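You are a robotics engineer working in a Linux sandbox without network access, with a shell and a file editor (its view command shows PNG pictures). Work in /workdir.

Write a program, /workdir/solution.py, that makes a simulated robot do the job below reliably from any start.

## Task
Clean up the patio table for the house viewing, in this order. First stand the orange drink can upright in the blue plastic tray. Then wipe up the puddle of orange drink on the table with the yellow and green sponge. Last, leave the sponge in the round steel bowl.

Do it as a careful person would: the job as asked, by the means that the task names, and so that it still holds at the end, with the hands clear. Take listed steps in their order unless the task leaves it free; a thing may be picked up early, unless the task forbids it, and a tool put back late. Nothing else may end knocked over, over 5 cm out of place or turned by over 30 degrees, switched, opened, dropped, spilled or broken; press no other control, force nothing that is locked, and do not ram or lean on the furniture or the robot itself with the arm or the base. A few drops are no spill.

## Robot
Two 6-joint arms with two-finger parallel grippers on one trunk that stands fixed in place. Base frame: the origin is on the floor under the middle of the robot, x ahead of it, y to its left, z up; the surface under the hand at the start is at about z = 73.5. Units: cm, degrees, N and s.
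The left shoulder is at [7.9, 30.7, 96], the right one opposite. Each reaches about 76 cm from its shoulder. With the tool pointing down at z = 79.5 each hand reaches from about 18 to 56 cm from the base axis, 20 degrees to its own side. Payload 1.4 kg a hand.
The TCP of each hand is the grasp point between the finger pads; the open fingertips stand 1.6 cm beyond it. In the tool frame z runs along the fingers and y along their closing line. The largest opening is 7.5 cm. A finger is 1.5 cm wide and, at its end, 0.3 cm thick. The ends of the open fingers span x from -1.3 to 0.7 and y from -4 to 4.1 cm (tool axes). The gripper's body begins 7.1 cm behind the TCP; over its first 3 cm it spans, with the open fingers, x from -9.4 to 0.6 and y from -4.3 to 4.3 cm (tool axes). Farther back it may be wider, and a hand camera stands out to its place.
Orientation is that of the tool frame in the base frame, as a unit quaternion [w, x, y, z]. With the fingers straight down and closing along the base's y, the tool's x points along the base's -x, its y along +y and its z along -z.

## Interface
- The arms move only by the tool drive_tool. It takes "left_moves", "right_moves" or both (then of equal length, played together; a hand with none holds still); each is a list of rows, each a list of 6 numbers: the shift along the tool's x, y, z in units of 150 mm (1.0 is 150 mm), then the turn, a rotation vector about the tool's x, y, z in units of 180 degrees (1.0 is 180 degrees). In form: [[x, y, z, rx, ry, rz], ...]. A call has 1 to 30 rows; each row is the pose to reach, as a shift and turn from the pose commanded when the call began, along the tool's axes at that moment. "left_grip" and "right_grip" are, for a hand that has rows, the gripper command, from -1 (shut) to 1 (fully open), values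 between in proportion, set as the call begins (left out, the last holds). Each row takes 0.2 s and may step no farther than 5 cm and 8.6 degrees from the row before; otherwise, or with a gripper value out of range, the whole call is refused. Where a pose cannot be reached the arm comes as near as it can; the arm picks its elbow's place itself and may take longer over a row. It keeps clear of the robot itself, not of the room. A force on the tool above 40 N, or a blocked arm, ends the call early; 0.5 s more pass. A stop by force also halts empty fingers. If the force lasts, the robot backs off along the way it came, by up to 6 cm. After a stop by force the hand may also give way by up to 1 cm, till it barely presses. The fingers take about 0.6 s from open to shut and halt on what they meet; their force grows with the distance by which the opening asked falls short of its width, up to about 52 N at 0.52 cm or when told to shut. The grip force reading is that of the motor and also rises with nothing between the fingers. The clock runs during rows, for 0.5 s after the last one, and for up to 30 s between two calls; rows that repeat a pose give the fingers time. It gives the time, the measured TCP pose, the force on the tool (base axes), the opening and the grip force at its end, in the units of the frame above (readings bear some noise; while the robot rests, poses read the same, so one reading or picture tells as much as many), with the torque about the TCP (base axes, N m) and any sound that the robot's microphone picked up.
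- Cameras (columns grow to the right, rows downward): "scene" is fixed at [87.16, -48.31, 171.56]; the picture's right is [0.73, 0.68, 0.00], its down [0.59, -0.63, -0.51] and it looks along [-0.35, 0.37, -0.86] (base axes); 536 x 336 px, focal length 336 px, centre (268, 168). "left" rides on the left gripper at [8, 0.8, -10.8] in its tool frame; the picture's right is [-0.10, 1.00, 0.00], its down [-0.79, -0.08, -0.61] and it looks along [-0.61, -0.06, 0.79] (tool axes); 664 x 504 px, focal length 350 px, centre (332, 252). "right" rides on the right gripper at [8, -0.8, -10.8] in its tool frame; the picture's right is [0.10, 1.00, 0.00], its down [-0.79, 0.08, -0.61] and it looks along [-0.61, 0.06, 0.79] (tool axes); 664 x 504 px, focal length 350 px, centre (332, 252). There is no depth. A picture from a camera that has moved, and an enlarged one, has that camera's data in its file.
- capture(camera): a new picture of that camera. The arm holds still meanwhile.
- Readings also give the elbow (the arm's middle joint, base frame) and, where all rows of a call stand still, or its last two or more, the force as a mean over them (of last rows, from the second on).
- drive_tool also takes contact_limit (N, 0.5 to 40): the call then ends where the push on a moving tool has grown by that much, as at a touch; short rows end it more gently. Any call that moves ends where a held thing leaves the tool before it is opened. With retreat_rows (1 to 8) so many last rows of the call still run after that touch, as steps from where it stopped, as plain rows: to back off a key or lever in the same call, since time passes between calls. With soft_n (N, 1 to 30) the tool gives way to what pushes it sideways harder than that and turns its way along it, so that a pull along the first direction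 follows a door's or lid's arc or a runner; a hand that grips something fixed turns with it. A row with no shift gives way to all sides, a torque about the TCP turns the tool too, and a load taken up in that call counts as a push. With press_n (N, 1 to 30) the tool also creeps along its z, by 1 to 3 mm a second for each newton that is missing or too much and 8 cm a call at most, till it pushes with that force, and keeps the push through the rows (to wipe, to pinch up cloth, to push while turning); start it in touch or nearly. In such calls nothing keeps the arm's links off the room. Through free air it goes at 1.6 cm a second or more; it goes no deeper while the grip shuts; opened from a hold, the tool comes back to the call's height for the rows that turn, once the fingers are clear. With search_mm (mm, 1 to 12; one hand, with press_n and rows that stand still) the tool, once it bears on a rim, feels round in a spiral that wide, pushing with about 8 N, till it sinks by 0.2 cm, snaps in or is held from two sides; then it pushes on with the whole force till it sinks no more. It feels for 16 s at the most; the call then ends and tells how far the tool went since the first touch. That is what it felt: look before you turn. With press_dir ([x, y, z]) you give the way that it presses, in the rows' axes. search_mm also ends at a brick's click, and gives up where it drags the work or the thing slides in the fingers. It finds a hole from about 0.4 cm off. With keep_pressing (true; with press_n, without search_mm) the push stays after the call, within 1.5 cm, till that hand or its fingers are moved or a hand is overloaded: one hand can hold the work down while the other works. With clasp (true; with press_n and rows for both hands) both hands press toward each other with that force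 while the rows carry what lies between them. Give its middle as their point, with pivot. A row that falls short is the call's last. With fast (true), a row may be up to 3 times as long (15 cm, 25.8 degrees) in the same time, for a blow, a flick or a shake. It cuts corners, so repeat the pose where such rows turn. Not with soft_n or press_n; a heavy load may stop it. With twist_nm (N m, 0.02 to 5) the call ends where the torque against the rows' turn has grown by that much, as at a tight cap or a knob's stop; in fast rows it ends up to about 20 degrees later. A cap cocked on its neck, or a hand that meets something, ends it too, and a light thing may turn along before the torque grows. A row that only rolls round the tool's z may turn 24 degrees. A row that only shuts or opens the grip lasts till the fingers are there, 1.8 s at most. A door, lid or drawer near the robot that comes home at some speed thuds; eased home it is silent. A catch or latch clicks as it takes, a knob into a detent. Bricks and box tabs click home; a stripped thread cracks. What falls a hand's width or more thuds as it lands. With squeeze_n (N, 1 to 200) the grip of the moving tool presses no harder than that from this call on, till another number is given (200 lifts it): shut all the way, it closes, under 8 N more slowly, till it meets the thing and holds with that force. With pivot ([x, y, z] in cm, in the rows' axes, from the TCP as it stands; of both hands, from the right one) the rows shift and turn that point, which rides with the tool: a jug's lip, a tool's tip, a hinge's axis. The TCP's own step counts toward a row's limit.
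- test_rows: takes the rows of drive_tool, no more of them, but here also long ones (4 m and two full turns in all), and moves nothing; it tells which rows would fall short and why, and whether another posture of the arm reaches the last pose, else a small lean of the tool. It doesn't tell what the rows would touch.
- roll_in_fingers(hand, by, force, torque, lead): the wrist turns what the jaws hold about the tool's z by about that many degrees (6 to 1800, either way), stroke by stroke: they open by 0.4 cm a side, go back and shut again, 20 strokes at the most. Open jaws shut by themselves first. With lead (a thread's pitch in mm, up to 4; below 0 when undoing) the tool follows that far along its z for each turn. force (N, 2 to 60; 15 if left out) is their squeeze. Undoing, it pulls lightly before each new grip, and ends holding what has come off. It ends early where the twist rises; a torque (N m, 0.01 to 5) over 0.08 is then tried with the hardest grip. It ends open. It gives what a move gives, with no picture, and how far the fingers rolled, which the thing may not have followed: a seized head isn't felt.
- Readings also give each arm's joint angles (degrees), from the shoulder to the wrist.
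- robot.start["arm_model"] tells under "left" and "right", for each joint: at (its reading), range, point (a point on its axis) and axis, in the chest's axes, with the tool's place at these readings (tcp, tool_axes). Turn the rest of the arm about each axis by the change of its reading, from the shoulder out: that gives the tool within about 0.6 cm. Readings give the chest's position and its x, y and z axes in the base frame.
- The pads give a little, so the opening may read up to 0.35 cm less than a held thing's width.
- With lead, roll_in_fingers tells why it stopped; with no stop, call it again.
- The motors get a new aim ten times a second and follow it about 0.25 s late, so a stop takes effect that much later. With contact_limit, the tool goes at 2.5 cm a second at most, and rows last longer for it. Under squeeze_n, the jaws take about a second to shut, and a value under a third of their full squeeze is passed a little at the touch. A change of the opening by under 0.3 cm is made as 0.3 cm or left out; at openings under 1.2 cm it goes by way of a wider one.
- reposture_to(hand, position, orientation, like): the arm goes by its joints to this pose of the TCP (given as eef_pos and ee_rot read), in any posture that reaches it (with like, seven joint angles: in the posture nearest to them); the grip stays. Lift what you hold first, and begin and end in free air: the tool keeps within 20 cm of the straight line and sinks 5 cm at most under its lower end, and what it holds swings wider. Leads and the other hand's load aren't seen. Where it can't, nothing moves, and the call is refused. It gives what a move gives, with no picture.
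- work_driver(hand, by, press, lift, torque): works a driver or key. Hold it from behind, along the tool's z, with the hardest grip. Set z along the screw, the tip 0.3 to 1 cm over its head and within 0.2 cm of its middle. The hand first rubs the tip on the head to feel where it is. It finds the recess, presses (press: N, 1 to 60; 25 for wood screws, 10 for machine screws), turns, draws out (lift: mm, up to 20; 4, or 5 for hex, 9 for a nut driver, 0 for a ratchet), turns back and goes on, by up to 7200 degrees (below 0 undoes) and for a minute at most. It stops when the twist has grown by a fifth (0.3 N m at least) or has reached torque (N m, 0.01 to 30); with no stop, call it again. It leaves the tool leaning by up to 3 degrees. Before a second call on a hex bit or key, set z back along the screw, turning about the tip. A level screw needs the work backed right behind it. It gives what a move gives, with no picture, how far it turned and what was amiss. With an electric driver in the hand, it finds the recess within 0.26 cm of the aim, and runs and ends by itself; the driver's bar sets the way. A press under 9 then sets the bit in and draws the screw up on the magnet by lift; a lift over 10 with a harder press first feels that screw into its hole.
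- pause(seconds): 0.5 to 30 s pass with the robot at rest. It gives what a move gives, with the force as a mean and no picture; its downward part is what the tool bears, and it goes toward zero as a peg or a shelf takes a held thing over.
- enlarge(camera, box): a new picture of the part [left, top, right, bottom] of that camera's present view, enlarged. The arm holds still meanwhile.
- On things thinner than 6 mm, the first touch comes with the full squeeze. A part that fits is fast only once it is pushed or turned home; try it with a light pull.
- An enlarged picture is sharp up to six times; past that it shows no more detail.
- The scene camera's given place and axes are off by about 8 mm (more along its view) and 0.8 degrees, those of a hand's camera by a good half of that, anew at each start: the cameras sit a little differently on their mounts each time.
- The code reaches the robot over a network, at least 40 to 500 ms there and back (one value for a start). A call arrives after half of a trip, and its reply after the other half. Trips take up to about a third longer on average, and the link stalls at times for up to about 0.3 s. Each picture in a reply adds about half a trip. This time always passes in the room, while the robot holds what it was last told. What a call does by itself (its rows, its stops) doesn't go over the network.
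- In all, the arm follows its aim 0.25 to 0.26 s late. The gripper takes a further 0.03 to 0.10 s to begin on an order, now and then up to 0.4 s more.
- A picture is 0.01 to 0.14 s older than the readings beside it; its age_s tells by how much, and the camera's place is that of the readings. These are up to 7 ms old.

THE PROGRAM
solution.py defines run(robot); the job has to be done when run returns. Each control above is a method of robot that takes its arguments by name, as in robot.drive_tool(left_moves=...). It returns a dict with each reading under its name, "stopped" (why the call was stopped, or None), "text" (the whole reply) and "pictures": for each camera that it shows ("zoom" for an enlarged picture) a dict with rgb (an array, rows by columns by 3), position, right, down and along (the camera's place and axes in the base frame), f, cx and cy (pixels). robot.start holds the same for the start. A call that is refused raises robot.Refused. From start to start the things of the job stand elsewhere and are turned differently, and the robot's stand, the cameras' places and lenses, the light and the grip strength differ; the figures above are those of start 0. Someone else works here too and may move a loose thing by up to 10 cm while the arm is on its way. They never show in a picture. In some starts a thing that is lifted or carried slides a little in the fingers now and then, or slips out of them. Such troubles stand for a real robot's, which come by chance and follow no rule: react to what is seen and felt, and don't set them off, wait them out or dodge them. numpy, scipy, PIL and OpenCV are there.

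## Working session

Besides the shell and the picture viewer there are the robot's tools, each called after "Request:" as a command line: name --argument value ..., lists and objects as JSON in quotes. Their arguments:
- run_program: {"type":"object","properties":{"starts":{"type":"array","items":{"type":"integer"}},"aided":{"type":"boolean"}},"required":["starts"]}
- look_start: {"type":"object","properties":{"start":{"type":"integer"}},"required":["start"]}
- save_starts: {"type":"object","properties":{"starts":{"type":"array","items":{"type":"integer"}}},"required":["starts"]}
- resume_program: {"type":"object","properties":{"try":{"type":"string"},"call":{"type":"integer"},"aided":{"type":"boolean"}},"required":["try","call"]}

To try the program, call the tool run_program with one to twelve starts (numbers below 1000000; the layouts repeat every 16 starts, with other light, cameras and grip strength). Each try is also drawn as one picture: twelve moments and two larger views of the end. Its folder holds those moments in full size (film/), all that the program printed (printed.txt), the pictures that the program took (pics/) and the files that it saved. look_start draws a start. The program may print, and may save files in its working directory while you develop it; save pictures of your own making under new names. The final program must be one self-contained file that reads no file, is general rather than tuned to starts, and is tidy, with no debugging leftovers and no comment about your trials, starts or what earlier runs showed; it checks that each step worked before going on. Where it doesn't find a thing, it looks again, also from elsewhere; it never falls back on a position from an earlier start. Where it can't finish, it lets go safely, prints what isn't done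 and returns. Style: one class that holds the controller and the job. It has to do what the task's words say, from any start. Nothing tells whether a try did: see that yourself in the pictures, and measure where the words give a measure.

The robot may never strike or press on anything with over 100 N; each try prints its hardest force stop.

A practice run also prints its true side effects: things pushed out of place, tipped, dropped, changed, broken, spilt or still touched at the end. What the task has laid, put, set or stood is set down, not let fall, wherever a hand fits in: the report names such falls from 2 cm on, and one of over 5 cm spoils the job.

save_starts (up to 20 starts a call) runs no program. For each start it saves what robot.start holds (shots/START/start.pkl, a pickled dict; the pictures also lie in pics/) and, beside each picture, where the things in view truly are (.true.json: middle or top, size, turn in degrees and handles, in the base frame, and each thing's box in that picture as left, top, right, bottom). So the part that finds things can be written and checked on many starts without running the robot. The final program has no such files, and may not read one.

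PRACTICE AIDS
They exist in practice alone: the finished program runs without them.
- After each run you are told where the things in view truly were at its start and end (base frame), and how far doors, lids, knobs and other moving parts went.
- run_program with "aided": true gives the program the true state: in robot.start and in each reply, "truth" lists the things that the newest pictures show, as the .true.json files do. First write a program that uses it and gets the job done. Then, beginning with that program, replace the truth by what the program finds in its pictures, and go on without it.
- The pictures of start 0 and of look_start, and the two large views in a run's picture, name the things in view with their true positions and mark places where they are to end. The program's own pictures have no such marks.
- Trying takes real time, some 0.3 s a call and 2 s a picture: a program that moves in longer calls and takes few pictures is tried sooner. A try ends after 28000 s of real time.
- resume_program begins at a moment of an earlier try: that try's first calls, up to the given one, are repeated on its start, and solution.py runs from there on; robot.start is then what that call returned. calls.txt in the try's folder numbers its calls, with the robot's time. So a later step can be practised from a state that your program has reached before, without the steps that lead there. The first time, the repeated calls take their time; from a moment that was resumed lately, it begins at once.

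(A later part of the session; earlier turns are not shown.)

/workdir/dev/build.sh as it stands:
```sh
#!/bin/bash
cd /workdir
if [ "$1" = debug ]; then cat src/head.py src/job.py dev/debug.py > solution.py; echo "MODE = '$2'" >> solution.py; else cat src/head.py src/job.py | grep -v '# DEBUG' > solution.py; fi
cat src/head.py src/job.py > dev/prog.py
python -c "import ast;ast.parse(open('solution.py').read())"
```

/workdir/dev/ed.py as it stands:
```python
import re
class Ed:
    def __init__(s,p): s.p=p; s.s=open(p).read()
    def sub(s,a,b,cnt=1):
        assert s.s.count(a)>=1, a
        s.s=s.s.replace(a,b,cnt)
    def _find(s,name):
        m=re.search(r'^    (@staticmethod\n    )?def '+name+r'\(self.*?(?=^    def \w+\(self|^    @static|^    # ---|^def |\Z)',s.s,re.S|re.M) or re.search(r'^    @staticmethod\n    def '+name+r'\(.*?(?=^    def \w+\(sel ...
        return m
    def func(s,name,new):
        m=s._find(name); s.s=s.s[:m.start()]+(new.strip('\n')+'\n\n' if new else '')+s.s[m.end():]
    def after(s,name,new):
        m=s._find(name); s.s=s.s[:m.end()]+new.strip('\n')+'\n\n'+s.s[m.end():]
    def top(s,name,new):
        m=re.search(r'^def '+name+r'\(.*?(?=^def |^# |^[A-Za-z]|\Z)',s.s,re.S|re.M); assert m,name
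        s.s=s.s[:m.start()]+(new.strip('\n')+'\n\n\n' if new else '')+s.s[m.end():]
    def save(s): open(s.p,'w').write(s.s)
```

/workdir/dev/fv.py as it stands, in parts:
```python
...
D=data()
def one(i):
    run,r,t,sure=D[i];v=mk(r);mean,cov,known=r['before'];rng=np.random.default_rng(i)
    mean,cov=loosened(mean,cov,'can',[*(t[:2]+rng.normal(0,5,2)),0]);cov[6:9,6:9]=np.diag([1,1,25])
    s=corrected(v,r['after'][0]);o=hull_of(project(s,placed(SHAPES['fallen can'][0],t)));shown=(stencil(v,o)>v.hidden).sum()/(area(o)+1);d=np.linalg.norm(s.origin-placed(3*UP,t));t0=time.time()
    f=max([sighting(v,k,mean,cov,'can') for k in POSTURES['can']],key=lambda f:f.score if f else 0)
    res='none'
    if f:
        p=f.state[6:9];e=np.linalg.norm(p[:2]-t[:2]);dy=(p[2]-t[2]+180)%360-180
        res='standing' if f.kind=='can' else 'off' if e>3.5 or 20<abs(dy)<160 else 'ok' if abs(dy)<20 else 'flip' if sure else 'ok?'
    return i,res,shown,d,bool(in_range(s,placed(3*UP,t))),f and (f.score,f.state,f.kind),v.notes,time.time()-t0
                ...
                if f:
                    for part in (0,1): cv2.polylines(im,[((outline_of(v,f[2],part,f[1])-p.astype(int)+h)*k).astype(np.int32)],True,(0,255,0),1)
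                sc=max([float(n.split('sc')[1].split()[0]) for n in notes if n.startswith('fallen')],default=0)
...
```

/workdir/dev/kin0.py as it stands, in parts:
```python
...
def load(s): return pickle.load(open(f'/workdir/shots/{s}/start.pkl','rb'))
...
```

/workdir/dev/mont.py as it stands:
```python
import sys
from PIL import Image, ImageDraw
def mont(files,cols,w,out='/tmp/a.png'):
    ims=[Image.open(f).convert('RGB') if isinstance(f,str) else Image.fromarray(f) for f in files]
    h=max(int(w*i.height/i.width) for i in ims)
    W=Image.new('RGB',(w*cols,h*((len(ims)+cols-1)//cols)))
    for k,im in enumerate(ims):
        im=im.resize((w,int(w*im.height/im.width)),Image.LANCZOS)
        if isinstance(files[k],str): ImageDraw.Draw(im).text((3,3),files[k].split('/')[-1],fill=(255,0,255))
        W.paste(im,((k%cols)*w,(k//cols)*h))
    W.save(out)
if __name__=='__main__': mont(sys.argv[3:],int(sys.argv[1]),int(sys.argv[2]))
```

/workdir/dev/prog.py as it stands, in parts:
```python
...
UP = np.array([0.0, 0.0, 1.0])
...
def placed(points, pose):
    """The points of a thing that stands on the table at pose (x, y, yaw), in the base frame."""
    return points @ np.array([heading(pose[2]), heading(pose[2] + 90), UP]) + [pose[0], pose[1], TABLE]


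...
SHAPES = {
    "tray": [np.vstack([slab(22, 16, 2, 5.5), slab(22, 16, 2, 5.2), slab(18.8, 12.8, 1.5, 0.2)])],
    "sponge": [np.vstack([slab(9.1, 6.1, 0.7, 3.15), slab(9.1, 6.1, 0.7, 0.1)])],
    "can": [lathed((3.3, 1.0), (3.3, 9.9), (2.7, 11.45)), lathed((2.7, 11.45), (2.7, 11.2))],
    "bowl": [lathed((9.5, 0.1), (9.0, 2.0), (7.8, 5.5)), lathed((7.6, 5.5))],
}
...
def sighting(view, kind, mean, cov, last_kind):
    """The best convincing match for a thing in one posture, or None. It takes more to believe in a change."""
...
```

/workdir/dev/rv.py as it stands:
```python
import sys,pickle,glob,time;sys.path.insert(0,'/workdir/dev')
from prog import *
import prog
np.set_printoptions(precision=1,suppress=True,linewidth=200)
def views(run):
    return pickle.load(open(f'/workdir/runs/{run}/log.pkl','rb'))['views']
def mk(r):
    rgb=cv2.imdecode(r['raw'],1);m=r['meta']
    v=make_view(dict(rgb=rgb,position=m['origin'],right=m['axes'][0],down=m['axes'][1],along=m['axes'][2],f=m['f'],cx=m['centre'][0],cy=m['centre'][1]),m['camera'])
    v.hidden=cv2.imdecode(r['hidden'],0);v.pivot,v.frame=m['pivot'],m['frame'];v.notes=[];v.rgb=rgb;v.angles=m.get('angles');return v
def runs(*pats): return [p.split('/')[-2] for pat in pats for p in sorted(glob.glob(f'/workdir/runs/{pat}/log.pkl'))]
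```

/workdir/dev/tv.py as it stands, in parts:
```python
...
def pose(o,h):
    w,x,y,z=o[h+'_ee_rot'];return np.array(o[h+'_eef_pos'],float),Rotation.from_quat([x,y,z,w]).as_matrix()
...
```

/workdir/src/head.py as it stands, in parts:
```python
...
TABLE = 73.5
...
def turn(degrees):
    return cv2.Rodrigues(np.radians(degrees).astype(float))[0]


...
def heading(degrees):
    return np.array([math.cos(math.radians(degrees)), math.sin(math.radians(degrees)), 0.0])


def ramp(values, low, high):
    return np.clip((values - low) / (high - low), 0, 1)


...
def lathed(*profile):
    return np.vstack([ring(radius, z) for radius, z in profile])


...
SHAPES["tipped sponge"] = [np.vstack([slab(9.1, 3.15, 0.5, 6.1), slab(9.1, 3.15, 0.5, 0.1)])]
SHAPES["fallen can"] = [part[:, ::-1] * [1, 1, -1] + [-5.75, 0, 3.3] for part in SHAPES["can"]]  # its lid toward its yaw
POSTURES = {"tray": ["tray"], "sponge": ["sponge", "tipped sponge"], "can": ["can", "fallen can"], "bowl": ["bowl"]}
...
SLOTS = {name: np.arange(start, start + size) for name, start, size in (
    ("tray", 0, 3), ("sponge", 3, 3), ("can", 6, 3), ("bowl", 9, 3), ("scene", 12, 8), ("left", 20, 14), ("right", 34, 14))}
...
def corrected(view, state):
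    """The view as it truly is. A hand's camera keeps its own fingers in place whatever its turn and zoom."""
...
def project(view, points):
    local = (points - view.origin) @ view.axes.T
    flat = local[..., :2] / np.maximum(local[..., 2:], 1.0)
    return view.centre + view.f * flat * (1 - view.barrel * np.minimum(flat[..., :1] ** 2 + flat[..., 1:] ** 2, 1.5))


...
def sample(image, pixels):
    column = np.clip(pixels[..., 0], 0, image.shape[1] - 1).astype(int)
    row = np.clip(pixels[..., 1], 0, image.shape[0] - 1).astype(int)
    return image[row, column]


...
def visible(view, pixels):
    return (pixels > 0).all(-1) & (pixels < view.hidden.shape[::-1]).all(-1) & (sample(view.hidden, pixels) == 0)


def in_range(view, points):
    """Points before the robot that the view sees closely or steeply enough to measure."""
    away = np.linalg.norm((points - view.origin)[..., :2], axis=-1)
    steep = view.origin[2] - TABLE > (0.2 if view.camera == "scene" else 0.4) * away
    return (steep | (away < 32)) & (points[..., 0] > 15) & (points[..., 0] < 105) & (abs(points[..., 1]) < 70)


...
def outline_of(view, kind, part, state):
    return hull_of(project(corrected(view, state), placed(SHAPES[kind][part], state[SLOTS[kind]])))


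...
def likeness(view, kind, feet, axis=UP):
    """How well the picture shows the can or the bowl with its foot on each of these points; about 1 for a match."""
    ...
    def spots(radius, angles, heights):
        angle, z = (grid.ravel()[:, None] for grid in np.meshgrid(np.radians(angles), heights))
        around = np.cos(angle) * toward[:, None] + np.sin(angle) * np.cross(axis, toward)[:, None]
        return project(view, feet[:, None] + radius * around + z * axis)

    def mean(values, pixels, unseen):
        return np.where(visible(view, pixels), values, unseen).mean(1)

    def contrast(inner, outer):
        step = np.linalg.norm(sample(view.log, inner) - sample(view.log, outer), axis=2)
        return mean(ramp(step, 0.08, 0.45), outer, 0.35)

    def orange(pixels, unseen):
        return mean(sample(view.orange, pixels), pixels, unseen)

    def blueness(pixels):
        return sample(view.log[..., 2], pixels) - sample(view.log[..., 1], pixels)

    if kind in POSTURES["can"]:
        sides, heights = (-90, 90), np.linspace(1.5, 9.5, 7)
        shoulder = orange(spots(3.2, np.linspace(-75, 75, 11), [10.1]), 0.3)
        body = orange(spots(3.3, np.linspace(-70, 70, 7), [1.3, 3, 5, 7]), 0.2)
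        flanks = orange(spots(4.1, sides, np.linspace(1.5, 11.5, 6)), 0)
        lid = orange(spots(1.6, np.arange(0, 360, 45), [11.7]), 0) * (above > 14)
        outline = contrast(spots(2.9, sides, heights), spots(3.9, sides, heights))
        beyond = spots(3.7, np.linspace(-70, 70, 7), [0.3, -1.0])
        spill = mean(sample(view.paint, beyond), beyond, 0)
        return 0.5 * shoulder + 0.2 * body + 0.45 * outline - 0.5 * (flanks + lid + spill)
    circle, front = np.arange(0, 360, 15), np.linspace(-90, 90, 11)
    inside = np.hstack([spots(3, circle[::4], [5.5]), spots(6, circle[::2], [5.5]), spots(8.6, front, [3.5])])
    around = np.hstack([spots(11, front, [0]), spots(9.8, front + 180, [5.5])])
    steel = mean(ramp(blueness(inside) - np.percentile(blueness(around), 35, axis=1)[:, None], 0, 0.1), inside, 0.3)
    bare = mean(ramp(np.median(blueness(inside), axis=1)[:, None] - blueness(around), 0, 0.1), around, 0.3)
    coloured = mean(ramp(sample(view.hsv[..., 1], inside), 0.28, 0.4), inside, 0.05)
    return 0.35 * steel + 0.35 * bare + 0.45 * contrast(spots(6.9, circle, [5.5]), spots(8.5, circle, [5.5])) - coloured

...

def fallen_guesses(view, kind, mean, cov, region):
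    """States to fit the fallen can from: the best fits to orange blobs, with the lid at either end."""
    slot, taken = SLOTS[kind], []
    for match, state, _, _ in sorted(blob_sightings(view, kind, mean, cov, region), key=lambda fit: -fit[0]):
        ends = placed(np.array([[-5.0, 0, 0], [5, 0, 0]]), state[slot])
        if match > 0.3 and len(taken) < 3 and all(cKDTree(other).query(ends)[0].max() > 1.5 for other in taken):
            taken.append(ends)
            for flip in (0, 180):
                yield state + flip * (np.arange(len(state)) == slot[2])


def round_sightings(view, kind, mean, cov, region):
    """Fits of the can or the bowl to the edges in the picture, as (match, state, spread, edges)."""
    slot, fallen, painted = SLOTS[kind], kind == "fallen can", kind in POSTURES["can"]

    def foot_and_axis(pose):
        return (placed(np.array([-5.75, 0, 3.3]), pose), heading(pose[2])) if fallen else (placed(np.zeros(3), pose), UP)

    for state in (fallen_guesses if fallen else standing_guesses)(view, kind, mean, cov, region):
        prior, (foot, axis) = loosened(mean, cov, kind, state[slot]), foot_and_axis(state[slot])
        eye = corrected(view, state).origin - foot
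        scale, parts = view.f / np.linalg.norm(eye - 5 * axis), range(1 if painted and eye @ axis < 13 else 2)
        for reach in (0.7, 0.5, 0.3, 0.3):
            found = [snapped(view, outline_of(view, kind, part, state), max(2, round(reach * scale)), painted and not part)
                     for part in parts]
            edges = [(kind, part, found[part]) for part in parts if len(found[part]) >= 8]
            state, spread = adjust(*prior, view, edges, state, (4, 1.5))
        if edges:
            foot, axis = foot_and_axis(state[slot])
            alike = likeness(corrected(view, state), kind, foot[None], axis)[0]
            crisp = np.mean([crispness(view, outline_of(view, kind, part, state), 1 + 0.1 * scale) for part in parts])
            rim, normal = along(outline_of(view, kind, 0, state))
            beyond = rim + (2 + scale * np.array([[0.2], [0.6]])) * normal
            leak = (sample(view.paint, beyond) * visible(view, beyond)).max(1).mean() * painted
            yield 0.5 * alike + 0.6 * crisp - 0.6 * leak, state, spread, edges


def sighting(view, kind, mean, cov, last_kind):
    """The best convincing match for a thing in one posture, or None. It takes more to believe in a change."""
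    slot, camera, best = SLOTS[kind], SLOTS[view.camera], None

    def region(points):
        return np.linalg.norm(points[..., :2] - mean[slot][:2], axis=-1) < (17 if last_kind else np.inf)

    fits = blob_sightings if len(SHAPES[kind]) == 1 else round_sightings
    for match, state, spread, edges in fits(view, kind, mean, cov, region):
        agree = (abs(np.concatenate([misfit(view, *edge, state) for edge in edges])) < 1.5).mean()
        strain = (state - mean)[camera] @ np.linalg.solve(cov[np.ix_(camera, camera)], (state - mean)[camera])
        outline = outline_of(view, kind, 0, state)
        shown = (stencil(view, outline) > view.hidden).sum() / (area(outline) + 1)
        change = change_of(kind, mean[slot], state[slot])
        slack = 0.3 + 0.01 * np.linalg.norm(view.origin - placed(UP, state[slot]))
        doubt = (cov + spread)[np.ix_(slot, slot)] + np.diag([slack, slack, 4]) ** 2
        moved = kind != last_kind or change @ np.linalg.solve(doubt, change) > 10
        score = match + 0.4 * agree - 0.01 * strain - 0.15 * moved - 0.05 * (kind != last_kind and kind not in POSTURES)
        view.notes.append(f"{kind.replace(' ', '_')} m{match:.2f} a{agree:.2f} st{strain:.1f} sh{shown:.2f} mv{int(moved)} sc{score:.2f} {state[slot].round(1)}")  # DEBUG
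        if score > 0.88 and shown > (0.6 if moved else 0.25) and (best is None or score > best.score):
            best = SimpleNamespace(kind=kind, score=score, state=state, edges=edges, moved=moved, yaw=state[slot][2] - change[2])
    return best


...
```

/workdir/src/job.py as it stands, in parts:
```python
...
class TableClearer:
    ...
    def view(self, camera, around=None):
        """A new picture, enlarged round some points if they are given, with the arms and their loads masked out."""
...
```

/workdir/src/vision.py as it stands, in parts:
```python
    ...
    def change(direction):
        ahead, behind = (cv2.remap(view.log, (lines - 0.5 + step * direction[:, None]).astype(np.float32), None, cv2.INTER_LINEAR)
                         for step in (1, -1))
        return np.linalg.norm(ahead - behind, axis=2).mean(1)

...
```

```bash
cd /workdir/dev; cp ../src/head.py head_v2.py; cp ../src/job.py job_v2.py; python - <<'E'
from ed import Ed
h=Ed('../src/head.py')
h.sub('''    if kind in POSTURES["can"]:
        sides, heights = (-90, 90), np.linspace(1.5, 9.5, 7)
        shoulder''','''    def paint(pixels):
        return sample(view.paint, pixels) * visible(view, pixels)

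    sides, heights = (-90, 90), np.linspace(1.5, 9.5, 7)
    if kind == "fallen can":  # the paint covers the neck up to the lid, but stops square above the bare foot
        front = np.linspace(-70, 70, 9)
        neck = orange(np.hstack([spots(3.3, front, [9.6]), spots(3.15, front, [10.25]), spots(2.9, front, [10.9])]), 0.3)
        hem = orange(spots(3.25, front, [1.4, 1.8]), 0.3)
        ends = sum(np.minimum(paint(spots(radius - 0.2, front, [z])), paint(spots(radius + 0.5, front, [z]))).mean(1)
                   for radius, z in ((3.3, 0.6), (2.7, 11.8)))
        flanks = paint(np.hstack([spots(3.8, sides, heights), spots(3.35, sides, [10.8, 11.0, 11.2])])).mean(1)
        outline = contrast(spots(2.9, sides, heights), spots(3.8, sides, heights))
        return 0.75 * np.sqrt(neck * hem) + 0.4 * outline - 0.35 * ends - 0.6 * flanks
    if kind == "can":
        shoulder''')
h.sub('''        beyond = spots(3.7, np.linspace(-70, 70, 7), [0.3, -1.0])
        spill = mean(sample(view.paint, beyond), beyond, 0)
''','''        spill = paint(spots(3.7, np.linspace(-70, 70, 7), [0.3, -1.0])).mean(1)
''')
h.top('fallen_guesses','''
def fallen_guesses(view, kind, mean, cov, region):
    """The state to fit the fallen can from: where the picture looks most like it, with its neck on something orange."""
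    seen, slot = corrected(view, mean), SLOTS[kind]
    necks = np.stack(np.meshgrid(np.arange(15, 105.0), np.arange(-70, 70.0), TABLE + 3.3), -1).reshape(-1, 3)
    pixels = project(seen, necks + 3 * (seen.origin - necks) / np.linalg.norm(seen.origin - necks, axis=1, keepdims=True))
    necks = necks[region(necks) & in_range(seen, necks) & (sample(view.paint, pixels) * visible(seen, pixels) > 0.3)]

    def best_of(places, yaw, behind):
        scores = likeness(seen, kind, places - behind * heading(yaw), heading(yaw))
        return scores.max(), yaw, places[scores.argmax()] + (5.75 - behind) * heading(yaw)

    seeds = sorted((best_of(necks, yaw, 10.3) for yaw in range(0, 360, 12) if len(necks)), key=lambda fit: -fit[0])
    cube, fits = np.stack(np.meshgrid(*[np.linspace(-1, 1, 5)] * 3), -1).reshape(-1, 3), []
    for (score, yaw, middle), flip in itertools.product(seeds[:3], (0, 180)):
        yaw += flip
        for size in (1.2, 0.6, 0.3):
            places = (middle + size * cube)[abs(middle[2] + size * cube[:, 2] - TABLE - 3.3) < 1.5]
            score, yaw, middle = max((best_of(places, yaw + step * size, 5.75) for step in (-7, 0, 7)), key=lambda fit: fit[0])
        fits.append((score, yaw, middle))
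    for score, yaw, middle in sorted(fits, key=lambda fit: -fit[0])[:1]:
        view.notes.append(f"dense {score:.2f} {max(f[0] for f in fits if np.cos(np.radians(f[1] - yaw)) < 0):.2f} {middle.round(1)} {yaw:.0f} sc0")  # DEBUG
        state = mean.copy()
        state[slot] = *middle[:2], yaw
        state[SLOTS[view.camera][3:6]] -= (middle[2] - TABLE - 3.3) * view.frame[2]
        yield state
''')
h.save()
E
./build.sh debug; OMP_NUM_THREADS=1 python fv.py; cat > fv2.py <<'E'
from fv import *
import re
R=pickle.load(open('/tmp/fvr.pkl','rb'))
for lo,hi in ((0,36),(36,70),(70,999)):
    o=[]
    for i,res,shown,d,ok,f,notes,_ in R:
        if lo<=d<hi and shown>0.75 and ok:
            n=[x for x in notes if x.startswith('dense')]
            if not n: o.append(f'{i}:-');continue
            x=[float(y) for y in re.findall(r'-?\d+\.?\d*',n[0])];t=D[i][2];e=np.hypot(x[2]-t[0],x[3]-t[1]);dy=abs((x[5]-t[2]+180)%360-180)
            o.append(f'{i}:{"X" if e>3.5 or 20<dy<160 else "F" if dy>90 else ""}{x[0]*100:.0f}/{x[1]*100:.0f}')
    print(lo,*o)
E
python fv2.py
```

```text
scene good view {'none': 16, 'ok': 2, 'flip': 2} poor {'none': 9}
far good view {'none': 32, 'ok': 15, 'flip': 6} poor {'none': 27, 'ok': 1}
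near good view {'none': 14, 'ok': 10, 'flip': 9} poor {}
time 0.4 unsure ['028_start6']
0 20:X83/79 25:X78/78 30:X78/76 37:76/73 38:77/75 39:X54/52 40:X55/52 44:F69/69 45:71/69 50:F96/89 51:F93/85 52:65/60 53:X70/66 57:97/94 58:103/101 62:F108/101 63:F104/102 64:F84/79 68:70/67 69:74/74 73:87/86 74:F89/86 78:F91/80 79:F93/85 80:F107/100 81:F106/99 115:84/83 119:83/82 123:F84/83 127:F85/84 131:F82/82 135:F84/84 139:82/82
36 1:X84/78 4:X85/78 8:X84/78 11:F74/70 13:X71/67 14:X76/73 17:X83/77 22:X83/78 27:X83/78 32:X82/78 35:74/72 36:X67/64 42:F62/61 43:F86/81 46:F92/86 48:F89/85 49:58/53 60:F81/78 61:X49/46 76:F91/83 83:66/55 84:F95/86 86:87/79 87:X79/77 98:X58/55 99:63/62 101:74/73 102:X41/38 104:75/75 105:X44/44 108:75/68 109:- 110:75/70 111:69/65 112:F76/76 113:F61/56 114:87/85 117:76/74 118:51/47 121:75/74 122:X43/42 125:F72/72 126:X42/41 129:74/74 130:47/46 133:75/74 134:52/48 137:73/72 138:55/49 141:72/72 142:51/47
70 0:F78/70 3:F83/70 16:F78/70 21:F77/70 26:F77/70 31:F77/70 34:86/85 41:F72/68 47:X84/78 54:X46/44 59:F78/77 65:75/71 67:69/58 70:F73/65 72:94/92 75:F93/84 82:F87/85 85:F75/75 88:X56/55 91:F63/62 94:74/70 97:F80/78
```

```bash
cd /workdir/dev; cat > fv3.py <<'E'
from fv import *
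import re
from mont import mont
R=pickle.load(open('/tmp/fvr.pkl','rb'));ims=[];S=300
for i in map(int,sys.argv[1:]):
    run,r,t,_=D[i];v=mk(r);s=corrected(v,r['before'][0]);p=project(s,placed(3*UP,t));d=R[i][3];h=int(v.f*9/d);k=S/(2*h)
    crop=lambda a:cv2.resize(cv2.copyMakeBorder(a,600,600,600,600,0)[int(p[1])+600-h:int(p[1])+600+h,int(p[0])+600-h:int(p[0])+600+h],(S,S))
    im=crop(v.rgb);n=[x for x in R[i][6] if x.startswith('dense')]
    if n:
        x=[float(y) for y in re.findall(r'-?\d+\.?\d*',n[0])];P=lambda q:((project(s,placed(q,[x[2],x[3],x[5]])+(x[4]-76.8)*UP)-p.astype(int)+h)*k).astype(np.int32)
        cv2.polylines(im,[cv2.convexHull(P(SHAPES['fallen can'][0])),P(SHAPES['fallen can'][1][:36])],True,(0,255,0),1)
    cv2.putText(im,f'{i} d{d:.0f}',(3,14),0,0.45,(255,0,255));ims.append(im)
    ims.append(crop((np.dstack([v.paint,v.orange,v.orange*0])*255).astype(np.uint8)))
mont(ims,6,260)
E
python fv3.py 20 37 39 50 62 64 78 80 123
```

```text
(no output)
```

View /tmp/a.png

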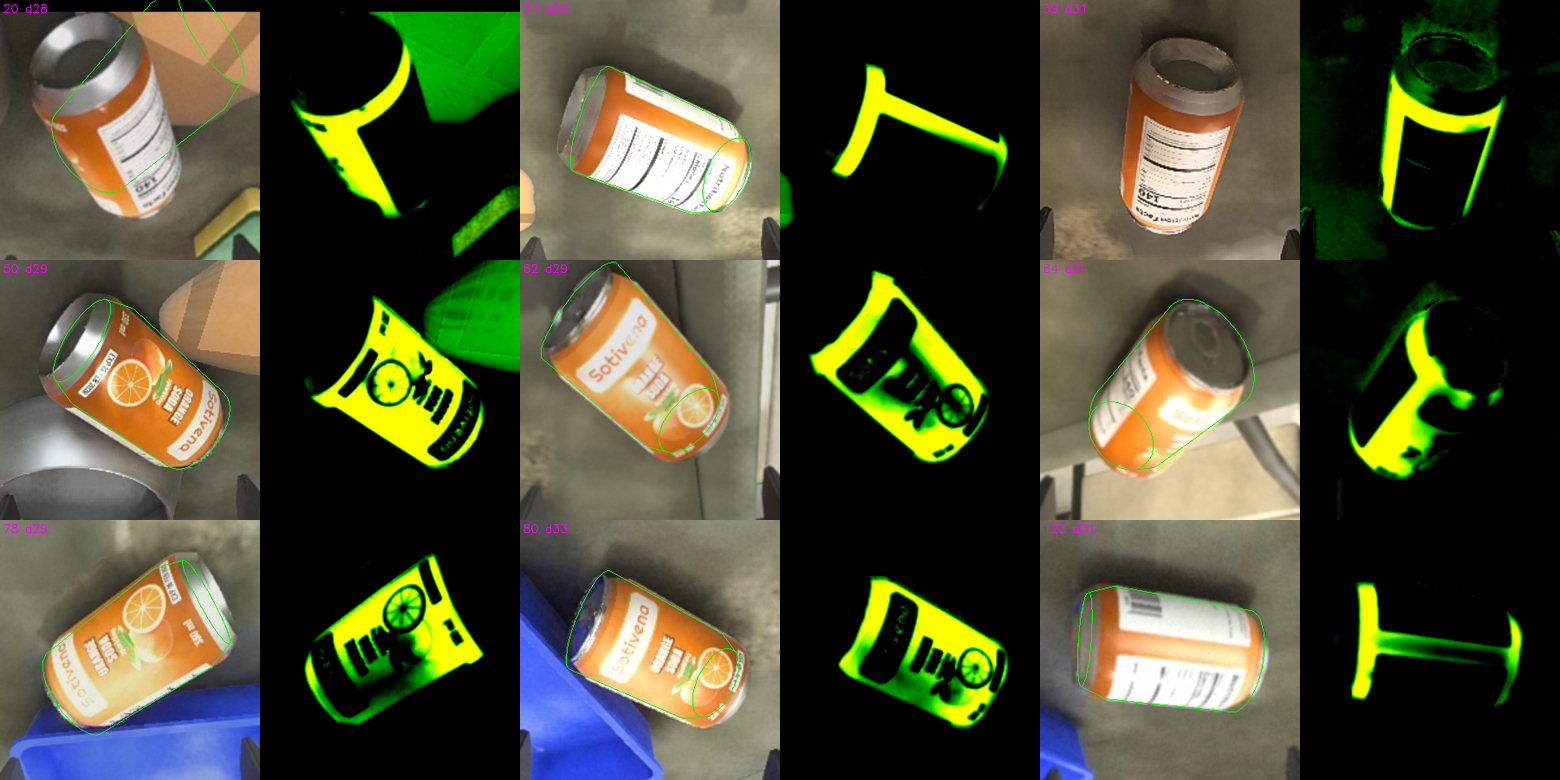

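```bash
cd /workdir/dev; python - <<'E'
from ed import Ed
h=Ed('../src/head.py')
a=h.s.index('    if kind == "fallen can":  # the paint'); b=h.s.index('    if kind == "can":\n        shoulder')
h.s=h.s[:a]+'''    if kind == "fallen can":  # whatever its label shows, it has a band of paint round each end
        front = np.linspace(-70, 70, 9)
        bands = np.hstack([spots(3.2, front, [1.3]), spots(3.2, front, [10.2])])
        table = np.median(sample(view.log, spots(5, sides, heights)), axis=1, keepdims=True)
        skin = spots(3.3, front, heights)
        body = mean(ramp(np.linalg.norm(sample(view.log, skin) - table, axis=2), 0.2, 0.7), skin, 0.3)
        ends = sum(np.minimum(paint(spots(2.6, front, [z])), paint(spots(3.4, front, [z]))).mean(1) for z in (-0.1, 11.6))
        flanks = spots(4, sides, heights)
        outline = contrast(spots(2.9, sides, heights), spots(3.8, sides, heights))
        return (0.3 * (orange(bands, 0.3) + paint(bands).mean(1)) + 0.3 * body + 0.4 * outline
                - 0.3 * (ends + orange(flanks, 0) + paint(flanks).mean(1)))
'''+h.s[b:]
h.sub('''SHAPES["fallen can"] = [part[:, ::-1] * [1, 1, -1] + [-5.75, 0, 3.3] for part in SHAPES["can"]]  # its lid toward its yaw''',
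'''SHAPES["fallen can"] = [lathed((2.55, -5.75), (3.3, -4.3), (3.3, 4.3), (2.55, 5.75))[:, ::-1] + 3.3 * UP]''')
h.top('fallen_guesses','''
def fallen_guesses(view, kind, mean, cov, region):
    """States to fit the fallen can from: where the picture looks most like it, with one end on something orange."""
    seen, slot = corrected(view, mean), SLOTS[kind]
    ends = np.stack(np.meshgrid(np.arange(15, 105.0), np.arange(-70, 70.0), TABLE + 3.3), -1).reshape(-1, 3)
    pixels = project(seen, ends + 3 * (seen.origin - ends) / np.linalg.norm(seen.origin - ends, axis=1, keepdims=True))
    ends = ends[region(ends) & in_range(seen, ends) & (sample(view.paint, pixels) * visible(seen, pixels) > 0.2)]

    def best_of(middles, yaw):
        scores = likeness(seen, kind, middles - 5.75 * heading(yaw), heading(yaw))
        return scores.max(), yaw, middles[scores.argmax()]

    seeds = sorted((best_of(ends - 4.5 * heading(yaw), yaw) for yaw in range(0, 360, 12) if len(ends)), key=lambda fit: -fit[0])
    cube, fits = np.stack(np.meshgrid(*[np.linspace(-1, 1, 5)] * 3), -1).reshape(-1, 3), []
    for score, yaw, middle in seeds[:6]:
        for size in (1.2, 0.6, 0.3):
            middles = (middle + size * cube)[abs(middle[2] + size * cube[:, 2] - TABLE - 3.3) < 1.5]
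            score, yaw, middle = max((best_of(middles, yaw + step * size) for step in (-7, 0, 7)), key=lambda fit: fit[0])
        fits.append((score, yaw, middle))
    for score, yaw, middle in sorted(fits, key=lambda fit: -fit[0])[:1]:
        view.notes.append(f"dense {score:.2f} 0 {middle.round(1)} {yaw:.0f} sc0")  # DEBUG
        for shift in (-0.45, 0.45):
            state = mean.copy()
            state[slot] = *(middle + shift * heading(yaw))[:2], yaw
            state[SLOTS[view.camera][3:6]] -= (middle[2] - TABLE - 3.3) * view.frame[2]
            yield state


def lid_ahead(view, pose):
    """Positive where the fallen can's lid lies toward its yaw: the paint covers its neck, but not its foot."""
    axis, middle = heading(pose[2]), placed(3.3 * UP, pose)
    toward = np.cross(axis, np.cross(view.origin - middle, axis))
    around = np.array([turn(angle * axis) @ toward for angle in range(-70, 71, 10)]) / np.linalg.norm(toward)
    shares = []
    for end in (axis, -axis):
        pixels = project(view, np.vstack([middle + length * end + radius * around for length, radius in ((4.8, 3.05), (5.05, 2.9))]))
        shares.append(np.where(visible(view, pixels), sample(view.orange, pixels), 0.4).mean())
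    return shares[0] - shares[1]
''')
h.sub('range(1 if painted and eye @ axis < 13 else 2)','range(1 if fallen or painted and eye @ axis < 13 else 2)')
h.sub('fits = blob_sightings if len(SHAPES[kind]) == 1 else round_sightings','fits = round_sightings if kind in ("bowl", *POSTURES["can"]) else blob_sightings')
h.save()
e=Ed('fv.py')
e.sub("p=f.state[6:9];e=","p=f.state[6:9].copy();L=lid_ahead(corrected(v,f.state),p);p[2]+=180*(L<0);v.notes.append(f'L {abs(L):.2f} sc0');e=")
e.sub("for part in (0,1):","for part in (0,):")
e.save()
e=Ed('fv2.py')
e.sub('''{"X" if e>3.5 or 20<dy<160 else "F" if dy>90 else ""}{x[0]*100:.0f}/{x[1]*100:.0f}')''','''{"X" if e>3.5 or 20<dy<160 else ""}{x[0]*100:.0f}/{max(float(q.split("sc")[1].split()[0]) for q in notes if q[0] in "fd")*100:.0f}'+(('F' if res=='flip' else '+')+notes[-1].split()[1][1:] if f and lo==0 else ''))''')
e.save()
e=Ed('fv3.py')
e.sub("[cv2.convexHull(P(SHAPES['fallen can'][0])),P(SHAPES['fallen can'][1][:36])]","[cv2.convexHull(P(SHAPES['fallen can'][0]))]")
e.sub("    cv2.putText(im","    if R[i][5]: cv2.polylines(im,[((outline_of(v,R[i][5][2],0,R[i][5][1])-p.astype(int)+h)*k).astype(np.int32)],True,(255,0,255),1)\n    cv2.putText(im")
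e.sub("    ims.append(crop((np.dstack","    if 0: ims.append(crop((np.dstack")
e.save()
E
./build.sh debug; OMP_NUM_THREADS=1 python fv.py; python fv2.py
```

```text
scene good view {'ok': 14, 'none': 2, 'flip': 3, 'ok?': 1} poor {'none': 9}
far good view {'ok': 27, 'flip': 20, 'none': 5, 'off': 1} poor {'none': 26, 'ok': 1, 'flip': 1}
near good view {'ok': 15, 'none': 3, 'flip': 14, 'off': 1} poor {}
time 0.5 unsure ['028_start6']
0 20:96/113+.07 25:X86/56 30:96/111F.02 37:106/98F.48 38:108/121F.04 39:106/119F.13 40:95/91F.72 44:X96/90+.02 45:X96/119+.10 50:116/111F.10 51:109/123+.59 52:X92/69 53:X99/66 57:116/124F.00 58:125/124F.02 62:125/120+.60 63:126/123+.57 64:97/103+.05 68:99/113F.12 69:100/104F.04 73:116/120+.59 74:117/119+.77 78:111/120+.37 79:114/123+.28 80:121/111+.58 81:122/115+.65 115:113/116+.03 119:112/122F.01 123:112/118F.01 127:113/118+.00 131:112/118F.02 135:113/121+.04 139:111/119F.11
36 1:93/117 4:94/113 8:84/117 11:91/103 13:96/104 14:X75/55 17:95/114 22:93/114 27:94/113 32:94/114 35:105/120 36:X78/57 42:84/106 43:107/104 46:111/126 48:102/121 49:X83/59 60:107/102 61:68/62 76:110/121 83:88/101 84:107/107 86:103/113 87:102/110 98:X86/84 99:89/103 101:103/112 102:X62/91 104:105/114 105:68/94 108:97/102 109:74/107 110:105/115 111:96/111 112:107/117 113:85/109 114:111/111 117:104/112 118:80/104 121:104/112 122:65/89 125:103/114 126:80/106 129:104/111 130:76/102 133:104/114 134:79/107 137:104/112 138:81/105 141:103/114 142:79/105
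70 0:88/92 3:94/92 16:88/90 21:89/88 26:86/90 31:89/89 34:98/107 41:91/76 47:96/97 54:77/94 59:94/88 65:100/106 67:75/90 70:87/90 72:119/120 75:106/102 82:95/110 85:87/93 88:93/118 91:X89/105 94:85/97 97:108/119
```

```bash
cd /workdir/dev; python fv3.py 20 25 37 38 39 40 44 45 50 52 53 57 58 64 68 69 119 123
```

```text
(no output)
```

View /tmp/a.png

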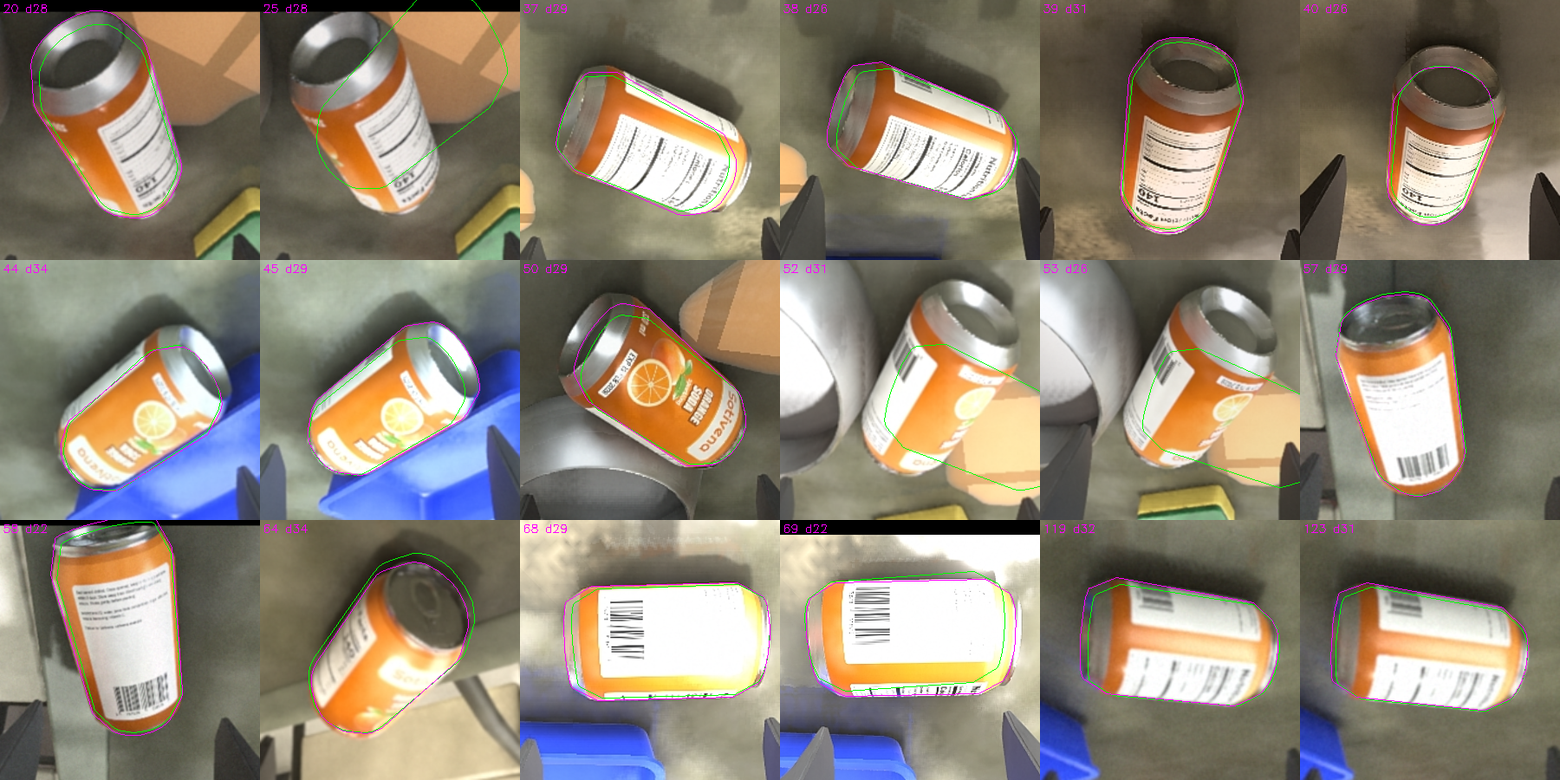

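```bash
cd /workdir/dev; python - <<'E'
from ed import Ed
h=Ed('../src/head.py')
h.sub('''        return (0.3 * (orange(bands, 0.3) + paint(bands).mean(1)) + 0.3 * body + 0.4 * outline
                - 0.3 * (ends + orange(flanks, 0) + paint(flanks).mean(1)))''','''        return (0.15 * orange(bands, 0.3) + 0.4 * paint(bands).mean(1) + 0.3 * body + 0.45 * outline
                - 0.3 * (ends + orange(flanks, 0) + paint(flanks).mean(1)))''')
h.top('fallen_guesses','''
def fallen_guesses(view, kind, mean, cov, region):
    """States to fit the fallen can from: where the picture looks most like it, with one end on something orange."""
    seen, slot = corrected(view, mean), SLOTS[kind]
    ends = np.stack(np.meshgrid(np.arange(15, 105.0), np.arange(-70, 70.0), TABLE + 3.3), -1).reshape(-1, 3)
    pixels = project(seen, ends + 3 * (seen.origin - ends) / np.linalg.norm(seen.origin - ends, axis=1, keepdims=True))
    ends = ends[region(ends) & in_range(seen, ends) & (sample(view.paint, pixels) * visible(seen, pixels) > 0.2)]

    def best_of(middles, yaws):
        scores = np.array([likeness(seen, kind, middles - 5.75 * heading(yaw), heading(yaw)) for yaw in yaws])
        row, column = np.unravel_index((scores - 0.05 * abs(middles[:, 2] - TABLE - 3.3)).argmax(), scores.shape)
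        return scores[row, column], yaws[row], middles[column]

    seeds = sorted((best_of(ends - 4.5 * heading(yaw), [yaw]) for yaw in range(0, 360, 12) if len(ends)), key=lambda fit: -fit[0])
    cube = np.stack(np.meshgrid(*[np.linspace(-1, 1, 5)] * 3), -1).reshape(-1, 3)
    for _ in range(3):
        if not seeds or seeds[0][0] < 0.45:
            return
        _, yaw, middle = seeds[0]
        seeds = [seed for seed in seeds if np.linalg.norm(seed[2] - middle) > 3 or abs(heading(seed[1]) @ heading(yaw)) < 0.85]
        for size in (1.2, 0.5):
            score, yaw, middle = best_of(middle + size * cube, yaw + size * np.arange(-8, 9, 4))
        view.notes.append(f"dense {score:.2f} 0 {middle.round(1)} {yaw:.0f} sc0")  # DEBUG
        for shift in (-0.9, 0, 0.9):
            state = mean.copy()
            state[slot] = *(middle + shift * heading(yaw))[:2], yaw
            state[SLOTS[view.camera][3:6]] -= (middle[2] - TABLE - 3.3) * view.frame[2]
            yield state
''')
h.top('lid_ahead','''
def lid_ahead(view, pose):
    """Positive where the fallen can's lid lies toward its yaw. Paint covers its neck, but not its foot: the nearer end tells."""
    axis, middle = heading(pose[2]), placed(3.3 * UP, pose)
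    side = np.sign((view.origin - middle) @ axis)
    toward = np.cross(axis, np.cross(view.origin - middle, axis))
    around = np.array([turn(angle * axis) @ toward for angle in range(-70, 71, 10)]) / np.linalg.norm(toward)
    pixels = project(view, np.vstack([middle + side * length * axis + radius * around for length, radius in ((4.7, 3.05), (4.95, 2.9))]))
    return side * ((sample(view.orange, pixels) - 0.4) * visible(view, pixels)).mean()
''')
h.save()
E
./build.sh debug; OMP_NUM_THREADS=1 python fv.py; python fv2.py | head -1
```

```text
scene good view {'ok': 16, 'none': 2, 'flip': 1, 'ok?': 1} poor {'flip': 8, 'none': 1}
far good view {'ok': 35, 'none': 5, 'flip': 13} poor {'none': 26, 'ok': 2}
near good view {'ok': 16, 'none': 3, 'flip': 14} poor {}
time 0.6 unsure ['028_start6']
0 20:X81/115+.35 25:X80/84 30:X81/112+.14 37:106/117F.13 38:109/121F.13 39:X71/119F.15 40:X71/90F.29 44:86/105+.11 45:94/112+.10 50:113/112+.39 51:105/123+.39 52:X90/74 53:X97/69 57:100/124+.56 58:122/124+.54 62:121/119+.60 63:124/123+.60 64:93/101+.38 68:98/113F.06 69:103/103F.02 73:111/123+.27 74:112/118+.37 78:106/122+.23 79:109/124F.09 80:118/110+.56 81:115/115+.54 115:108/117F.17 119:110/121F.07 123:111/118F.11 127:112/117F.22 131:110/117F.26 135:112/121F.12 139:107/119F.16
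```

```bash
cd /workdir/dev; cat > fv4.py <<'E'
from fv import *
R=pickle.load(open('/tmp/fvr.pkl','rb'))
for i,res,shown,d,ok,f,notes,_ in R:
    if d<36 and f and f[2]=='fallen can' and i not in (127,131,135,139,30,119):
        run,r,t,_=D[i];v=mk(r);s=corrected(v,f[1]);p=f[1][6:9];axis,middle=heading(p[2]),placed(3.3*UP,p);al=(s.origin-middle)@axis;side=np.sign(al)
        toward=np.cross(axis,np.cross(s.origin-middle,axis));around=np.array([turn(a*axis)@toward for a in range(-60,61,10)])/np.linalg.norm(toward);o=[]
        for sd in (side,-side):
            o.append(''.join(str(min(9,int(10*sample(v.orange,project(s,middle+sd*l*axis+np.interp(l,[4.3,5.75],[3.3,2.55])*around)).mean()))) for l in np.arange(5.75,3.2,-0.15)))
        print(i,'LID ' if side*axis@heading(t[2])>0 else 'foot',f'{abs(al):4.1f} {np.linalg.norm(toward):4.1f} {f[0]:.2f}',*o)
E
python fv4.py | sort -k2,2
```

```text
57 LID  16.1 23.5 1.24 00179999982222222 35689999999983211
58 LID   8.0 20.2 1.24 00003999999721111 00148999999972222
62 LID  11.9 25.6 1.19 00069999993222222 00001347764345888
63 LID   6.4 21.4 1.23 00099999992211112 00001378853347887
64 LID  23.0 23.1 1.01 00036877765311111 77788777777655555
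80 LID  13.7 30.4 1.10 00189999962211111 00011345444347988
81 LID  12.3 25.8 1.15 00079999972222222 00001224442225988
115 foot  9.8 30.1 1.17 00000079999961111 00001466665100000
123 foot  9.2 29.1 1.18 00000069999971111 00012566654100000
20 foot 18.8 20.7 1.15 00000001998888333 00000011111111111
37 foot 11.0 27.2 1.17 00000089999994111 23443322111111111
38 foot 10.8 23.4 1.21 00000069999993222 00124554432111111
39 foot 20.1 23.3 1.19 11111179999953222 12222233333321222
40 foot 20.8 17.7 0.90 15799982222222222 00000000000001111
44 foot 19.9 29.7 1.05 00000045343334555 22111111222211221
45 foot 17.2 24.1 1.12 00000056443234544 23344442222221111
50 foot 13.2 25.7 1.12 00000000998344698 99886421111122221
51 foot 12.5 21.4 1.23 00000000997334998 01125677774111133
68 foot  1.7 28.3 1.13 00000049999996111 00013311110000000
69 foot  0.0 22.2 1.03 00000008888999521 01320000000111111
73 foot 11.1 26.9 1.23 00000002997777533 00003677777211111
74 foot  6.5 21.5 1.18 00000000799777734 02788888622121221
78 foot  8.3 27.1 1.22 00000004995447987 00267766530100000
79 foot  7.2 22.2 1.24 00000019954459878 00002566666011112
```

```bash
cd /workdir/dev; python - <<'E'
from ed import Ed
h=Ed('../src/head.py')
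h.sub('''    pixels = project(view, np.vstack([middle + side * length * axis + radius * around for length, radius in ((4.7, 3.05), (4.95, 2.9))]))
    return side * ((sample(view.orange, pixels) - 0.4) * visible(view, pixels)).mean()''','''    pixels = project(view, middle + side * 5.05 * axis + 2.9 * around)
    return side * ((sample(view.orange, pixels) - 0.35) * visible(view, pixels)).mean()''')
h.sub('''    for _ in range(3):
        if not seeds or seeds[0][0] < 0.45:''','''    for _ in range(6):
        if not seeds or seeds[0][0] < 0.45:''')
h.sub('''        for shift in (-0.9, 0, 0.9):
''','''        for shift in (-0.9, 0, 0.9) if score > 0.65 else ():
''')
h.save()
E
./build.sh debug; OMP_NUM_THREADS=1 python fv.py none,off,standing; python fv2.py | head -1; cat rep.py | head -40
```

```text
scene good view {'ok': 15, 'none': 2, 'flip': 2, 'ok?': 1} poor {'flip': 8, 'none': 1}
far good view {'ok': 46, 'none': 4, 'flip': 3} poor {'none': 25, 'ok': 2, 'off': 1}
near good view {'ok': 31, 'flip': 1, 'none': 1} poor {}
time 0.8 unsure ['028_start6']
0 20:X81/115+.34 25:X80/112+.31 30:X81/112+.34 37:106/117+.34 38:109/121+.31 39:X71/119+.23 40:X71/90F.60 44:86/105+.35 45:94/112+.35 50:113/116+.34 51:105/123+.34 52:X90/74 53:X97/105+.35 57:100/124+.62 58:122/124+.52 62:121/121+.65 63:124/123+.65 64:93/101+.41 68:98/113+.35 69:103/103+.35 73:111/123+.35 74:112/118+.35 78:106/122+.35 79:109/124+.35 80:118/110+.60 81:115/115+.57 115:108/117+.35 119:110/121+.35 123:111/118+.35 127:112/117+.35 131:110/119+.35 135:112/121+.35 139:107/119+.35
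# replay logged views through the present filter: rep.py [-v] patterns
from rv import *
from multiprocessing import Pool
from kin0 import load
Z={'can':79.3,'tray':76.2,'bowl':76.2,'sponge':75.1}
START=load(0)
class R(TableClearer):
    def view(s,camera,around=None):
        v=mk(s.rec)
        if camera in HANDS: s.drift(v)
        return v
def one(run,cb=None):
    j=R(SimpleNamespace(start=START));rows=[];prev=None
    for r in views(run):
        j.rec=r;T=r['truth'];cam=r['meta']['camera']
        for k in POSTURES:
            sl=SLOTS[k]
            if k not in r['before'][2]: j.known.pop(k,None)
            elif prev is not None and np.linalg.norm((r['before'][0]-prev)[sl][:2])>1:
                j.state,j.cov=loosened(j.state,j.cov,k,r['before'][0][sl]);j.cov[sl,sl]=[2,2,100];j.known[k]=k
        prev=r['after'][0];held=[k for k in POSTURES if k not in r['after'][1] and r['n']>12]
        was=set(j.known);before=j.state.copy(),j.cov.copy();t=time.process_time()
        v=j.look(cam,[k for k in POSTURES if k not in held]);dt=time.process_time()-t
        for k in POSTURES:
            if k not in T or k in held: continue
            normal=T[k][4]<5 and -.4<T[k][3]-Z[k]<.5;s=j.state.copy();s[SLOTS[k]]=T[k][:3]
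            o=outline_of(v,k,0,s);P=placed(4*UP,T[k]);cv=corrected(v,s);d=np.linalg.norm(cv.origin-P)
            shown=(stencil(v,o)>v.hidden).sum()/(area(o)+1)*((P-cv.origin)@cv.axes[2]>3)*in_range(cv,P)
            notes=[n for n in v.notes if n.split()[0].endswith(k)];best=max(notes,key=lambda n:float(n.split('sc')[1].split()[0]),default='')
            rows.append(dict(run=run,n=r['n'],cam=cam,k=k,found=k in v.found,shown=shown,d=d,err=(j.place(k)-T[k][:3])[:2],normal=normal,note=best,known=k in was,dt=dt,odd=j.known.get(k,k)!=k))
        if cb: cb(j,r,v,before)
    return rows
if __name__=='__main__':
    cv2.setNumThreads(1);pats=[a for a in sys.argv[1:] if a[0]!='-']
    with Pool(2) as p: rows=sum(p.map(one,runs(*pats),1),[])
    pickle.dump(rows,open('/tmp/rows.pkl','wb'))
    for k in POSTURES:
        for name,f in (('scene',lambda r:r['cam']=='scene'),('far',lambda r:r['cam']!='scene' and r['d']>24),('near',lambda r:r['cam']!='scene' and r['d']<=24)):
            a=[r for r in rows if r['k']==k and f(r) and r['normal'] and r['shown']>.6];g=[r for r in a if r['found']]
            if g:
```

View /tmp/a.png

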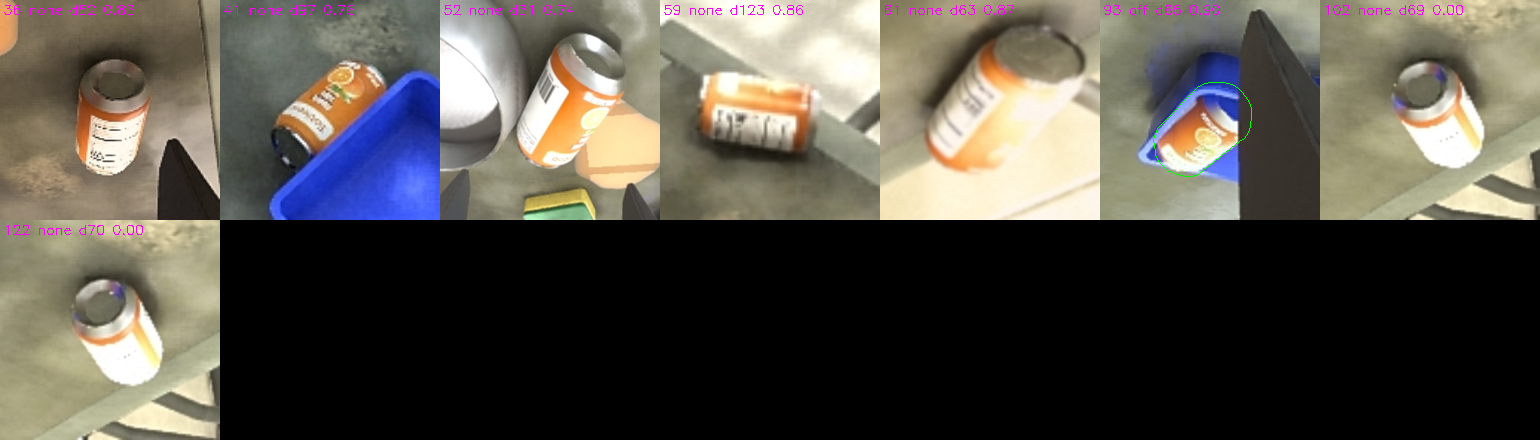

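```bash
cd /workdir/dev
cat > fp.py <<'E'
# false alarms of the fallen-can detector on views with a standing can
from rv import *
from multiprocessing import Pool
def one(run):
    out=[]
    for r in views(run):
        if 'before' not in r or 'can' not in r['truth'] or r['truth']['can'][4]>5 or (r['n']>12 and 'can' not in r['after'][1]): continue
        v=mk(r);mean,cov,known=r['before'];t=time.process_time()
        a=sighting(v,'can',mean,cov,known.get('can'))
        if a and not a.moved and a.score>=1.15: continue
        b=sighting(v,'fallen can',mean,cov,known.get('can'));sc=max([float(n.split('sc')[1].split()[0]) for n in v.notes if n.startswith('fallen')],default=0)
        out.append((run,r['n'],r['meta']['camera'],round(a.score,2) if a else 0,sc,b.state[6:9].round() if b else None,r['truth']['can'][:2],time.process_time()-t))
    return out
if __name__=='__main__':
    cv2.setNumThreads(1)
    with Pool(2) as p: R=sum(p.map(one,runs(*sys.argv[1:]),1),[])
    print(len(R),'time',np.mean([r[7] for r in R]).round(2),np.max([r[7] for r in R]).round(2))
    for r in R:
        if r[5] is not None and r[4]>r[3]-0.03: print(*r[:7])
E
time OMP_NUM_THREADS=1 python fp.py '029_*' '024_*' '021_*' '022_*'
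```

```text
590 time 0.35 1.27
029_start128 87 left 0 0.91 [ 86. -26. 227.] [ 77.2 -27.1]
024_start112 65 left 0 1.02 [ 86. -23. 240.] [ 77.  -25.8]
024_start112 68 left 0 1.06 [ 87. -22. 222.] [ 77.  -25.8]
024_start72 86 scene 0.91 0.89 [ 77.  12. 205.] [72.8  8.5]
021_start80 67 left 0.9 1.0 [ 86. -25. 230.] [ 77.4 -26.4]
021_start92 74 scene 0.93 0.96 [ 76.  11. 313.] [72.8 15.3]
022_start104 98 scene 0.96 0.94 [75. 10. 35.] [73.2  8.5]
real	2m33.175s
user	4m53.465s
sys	0m1.153s
```

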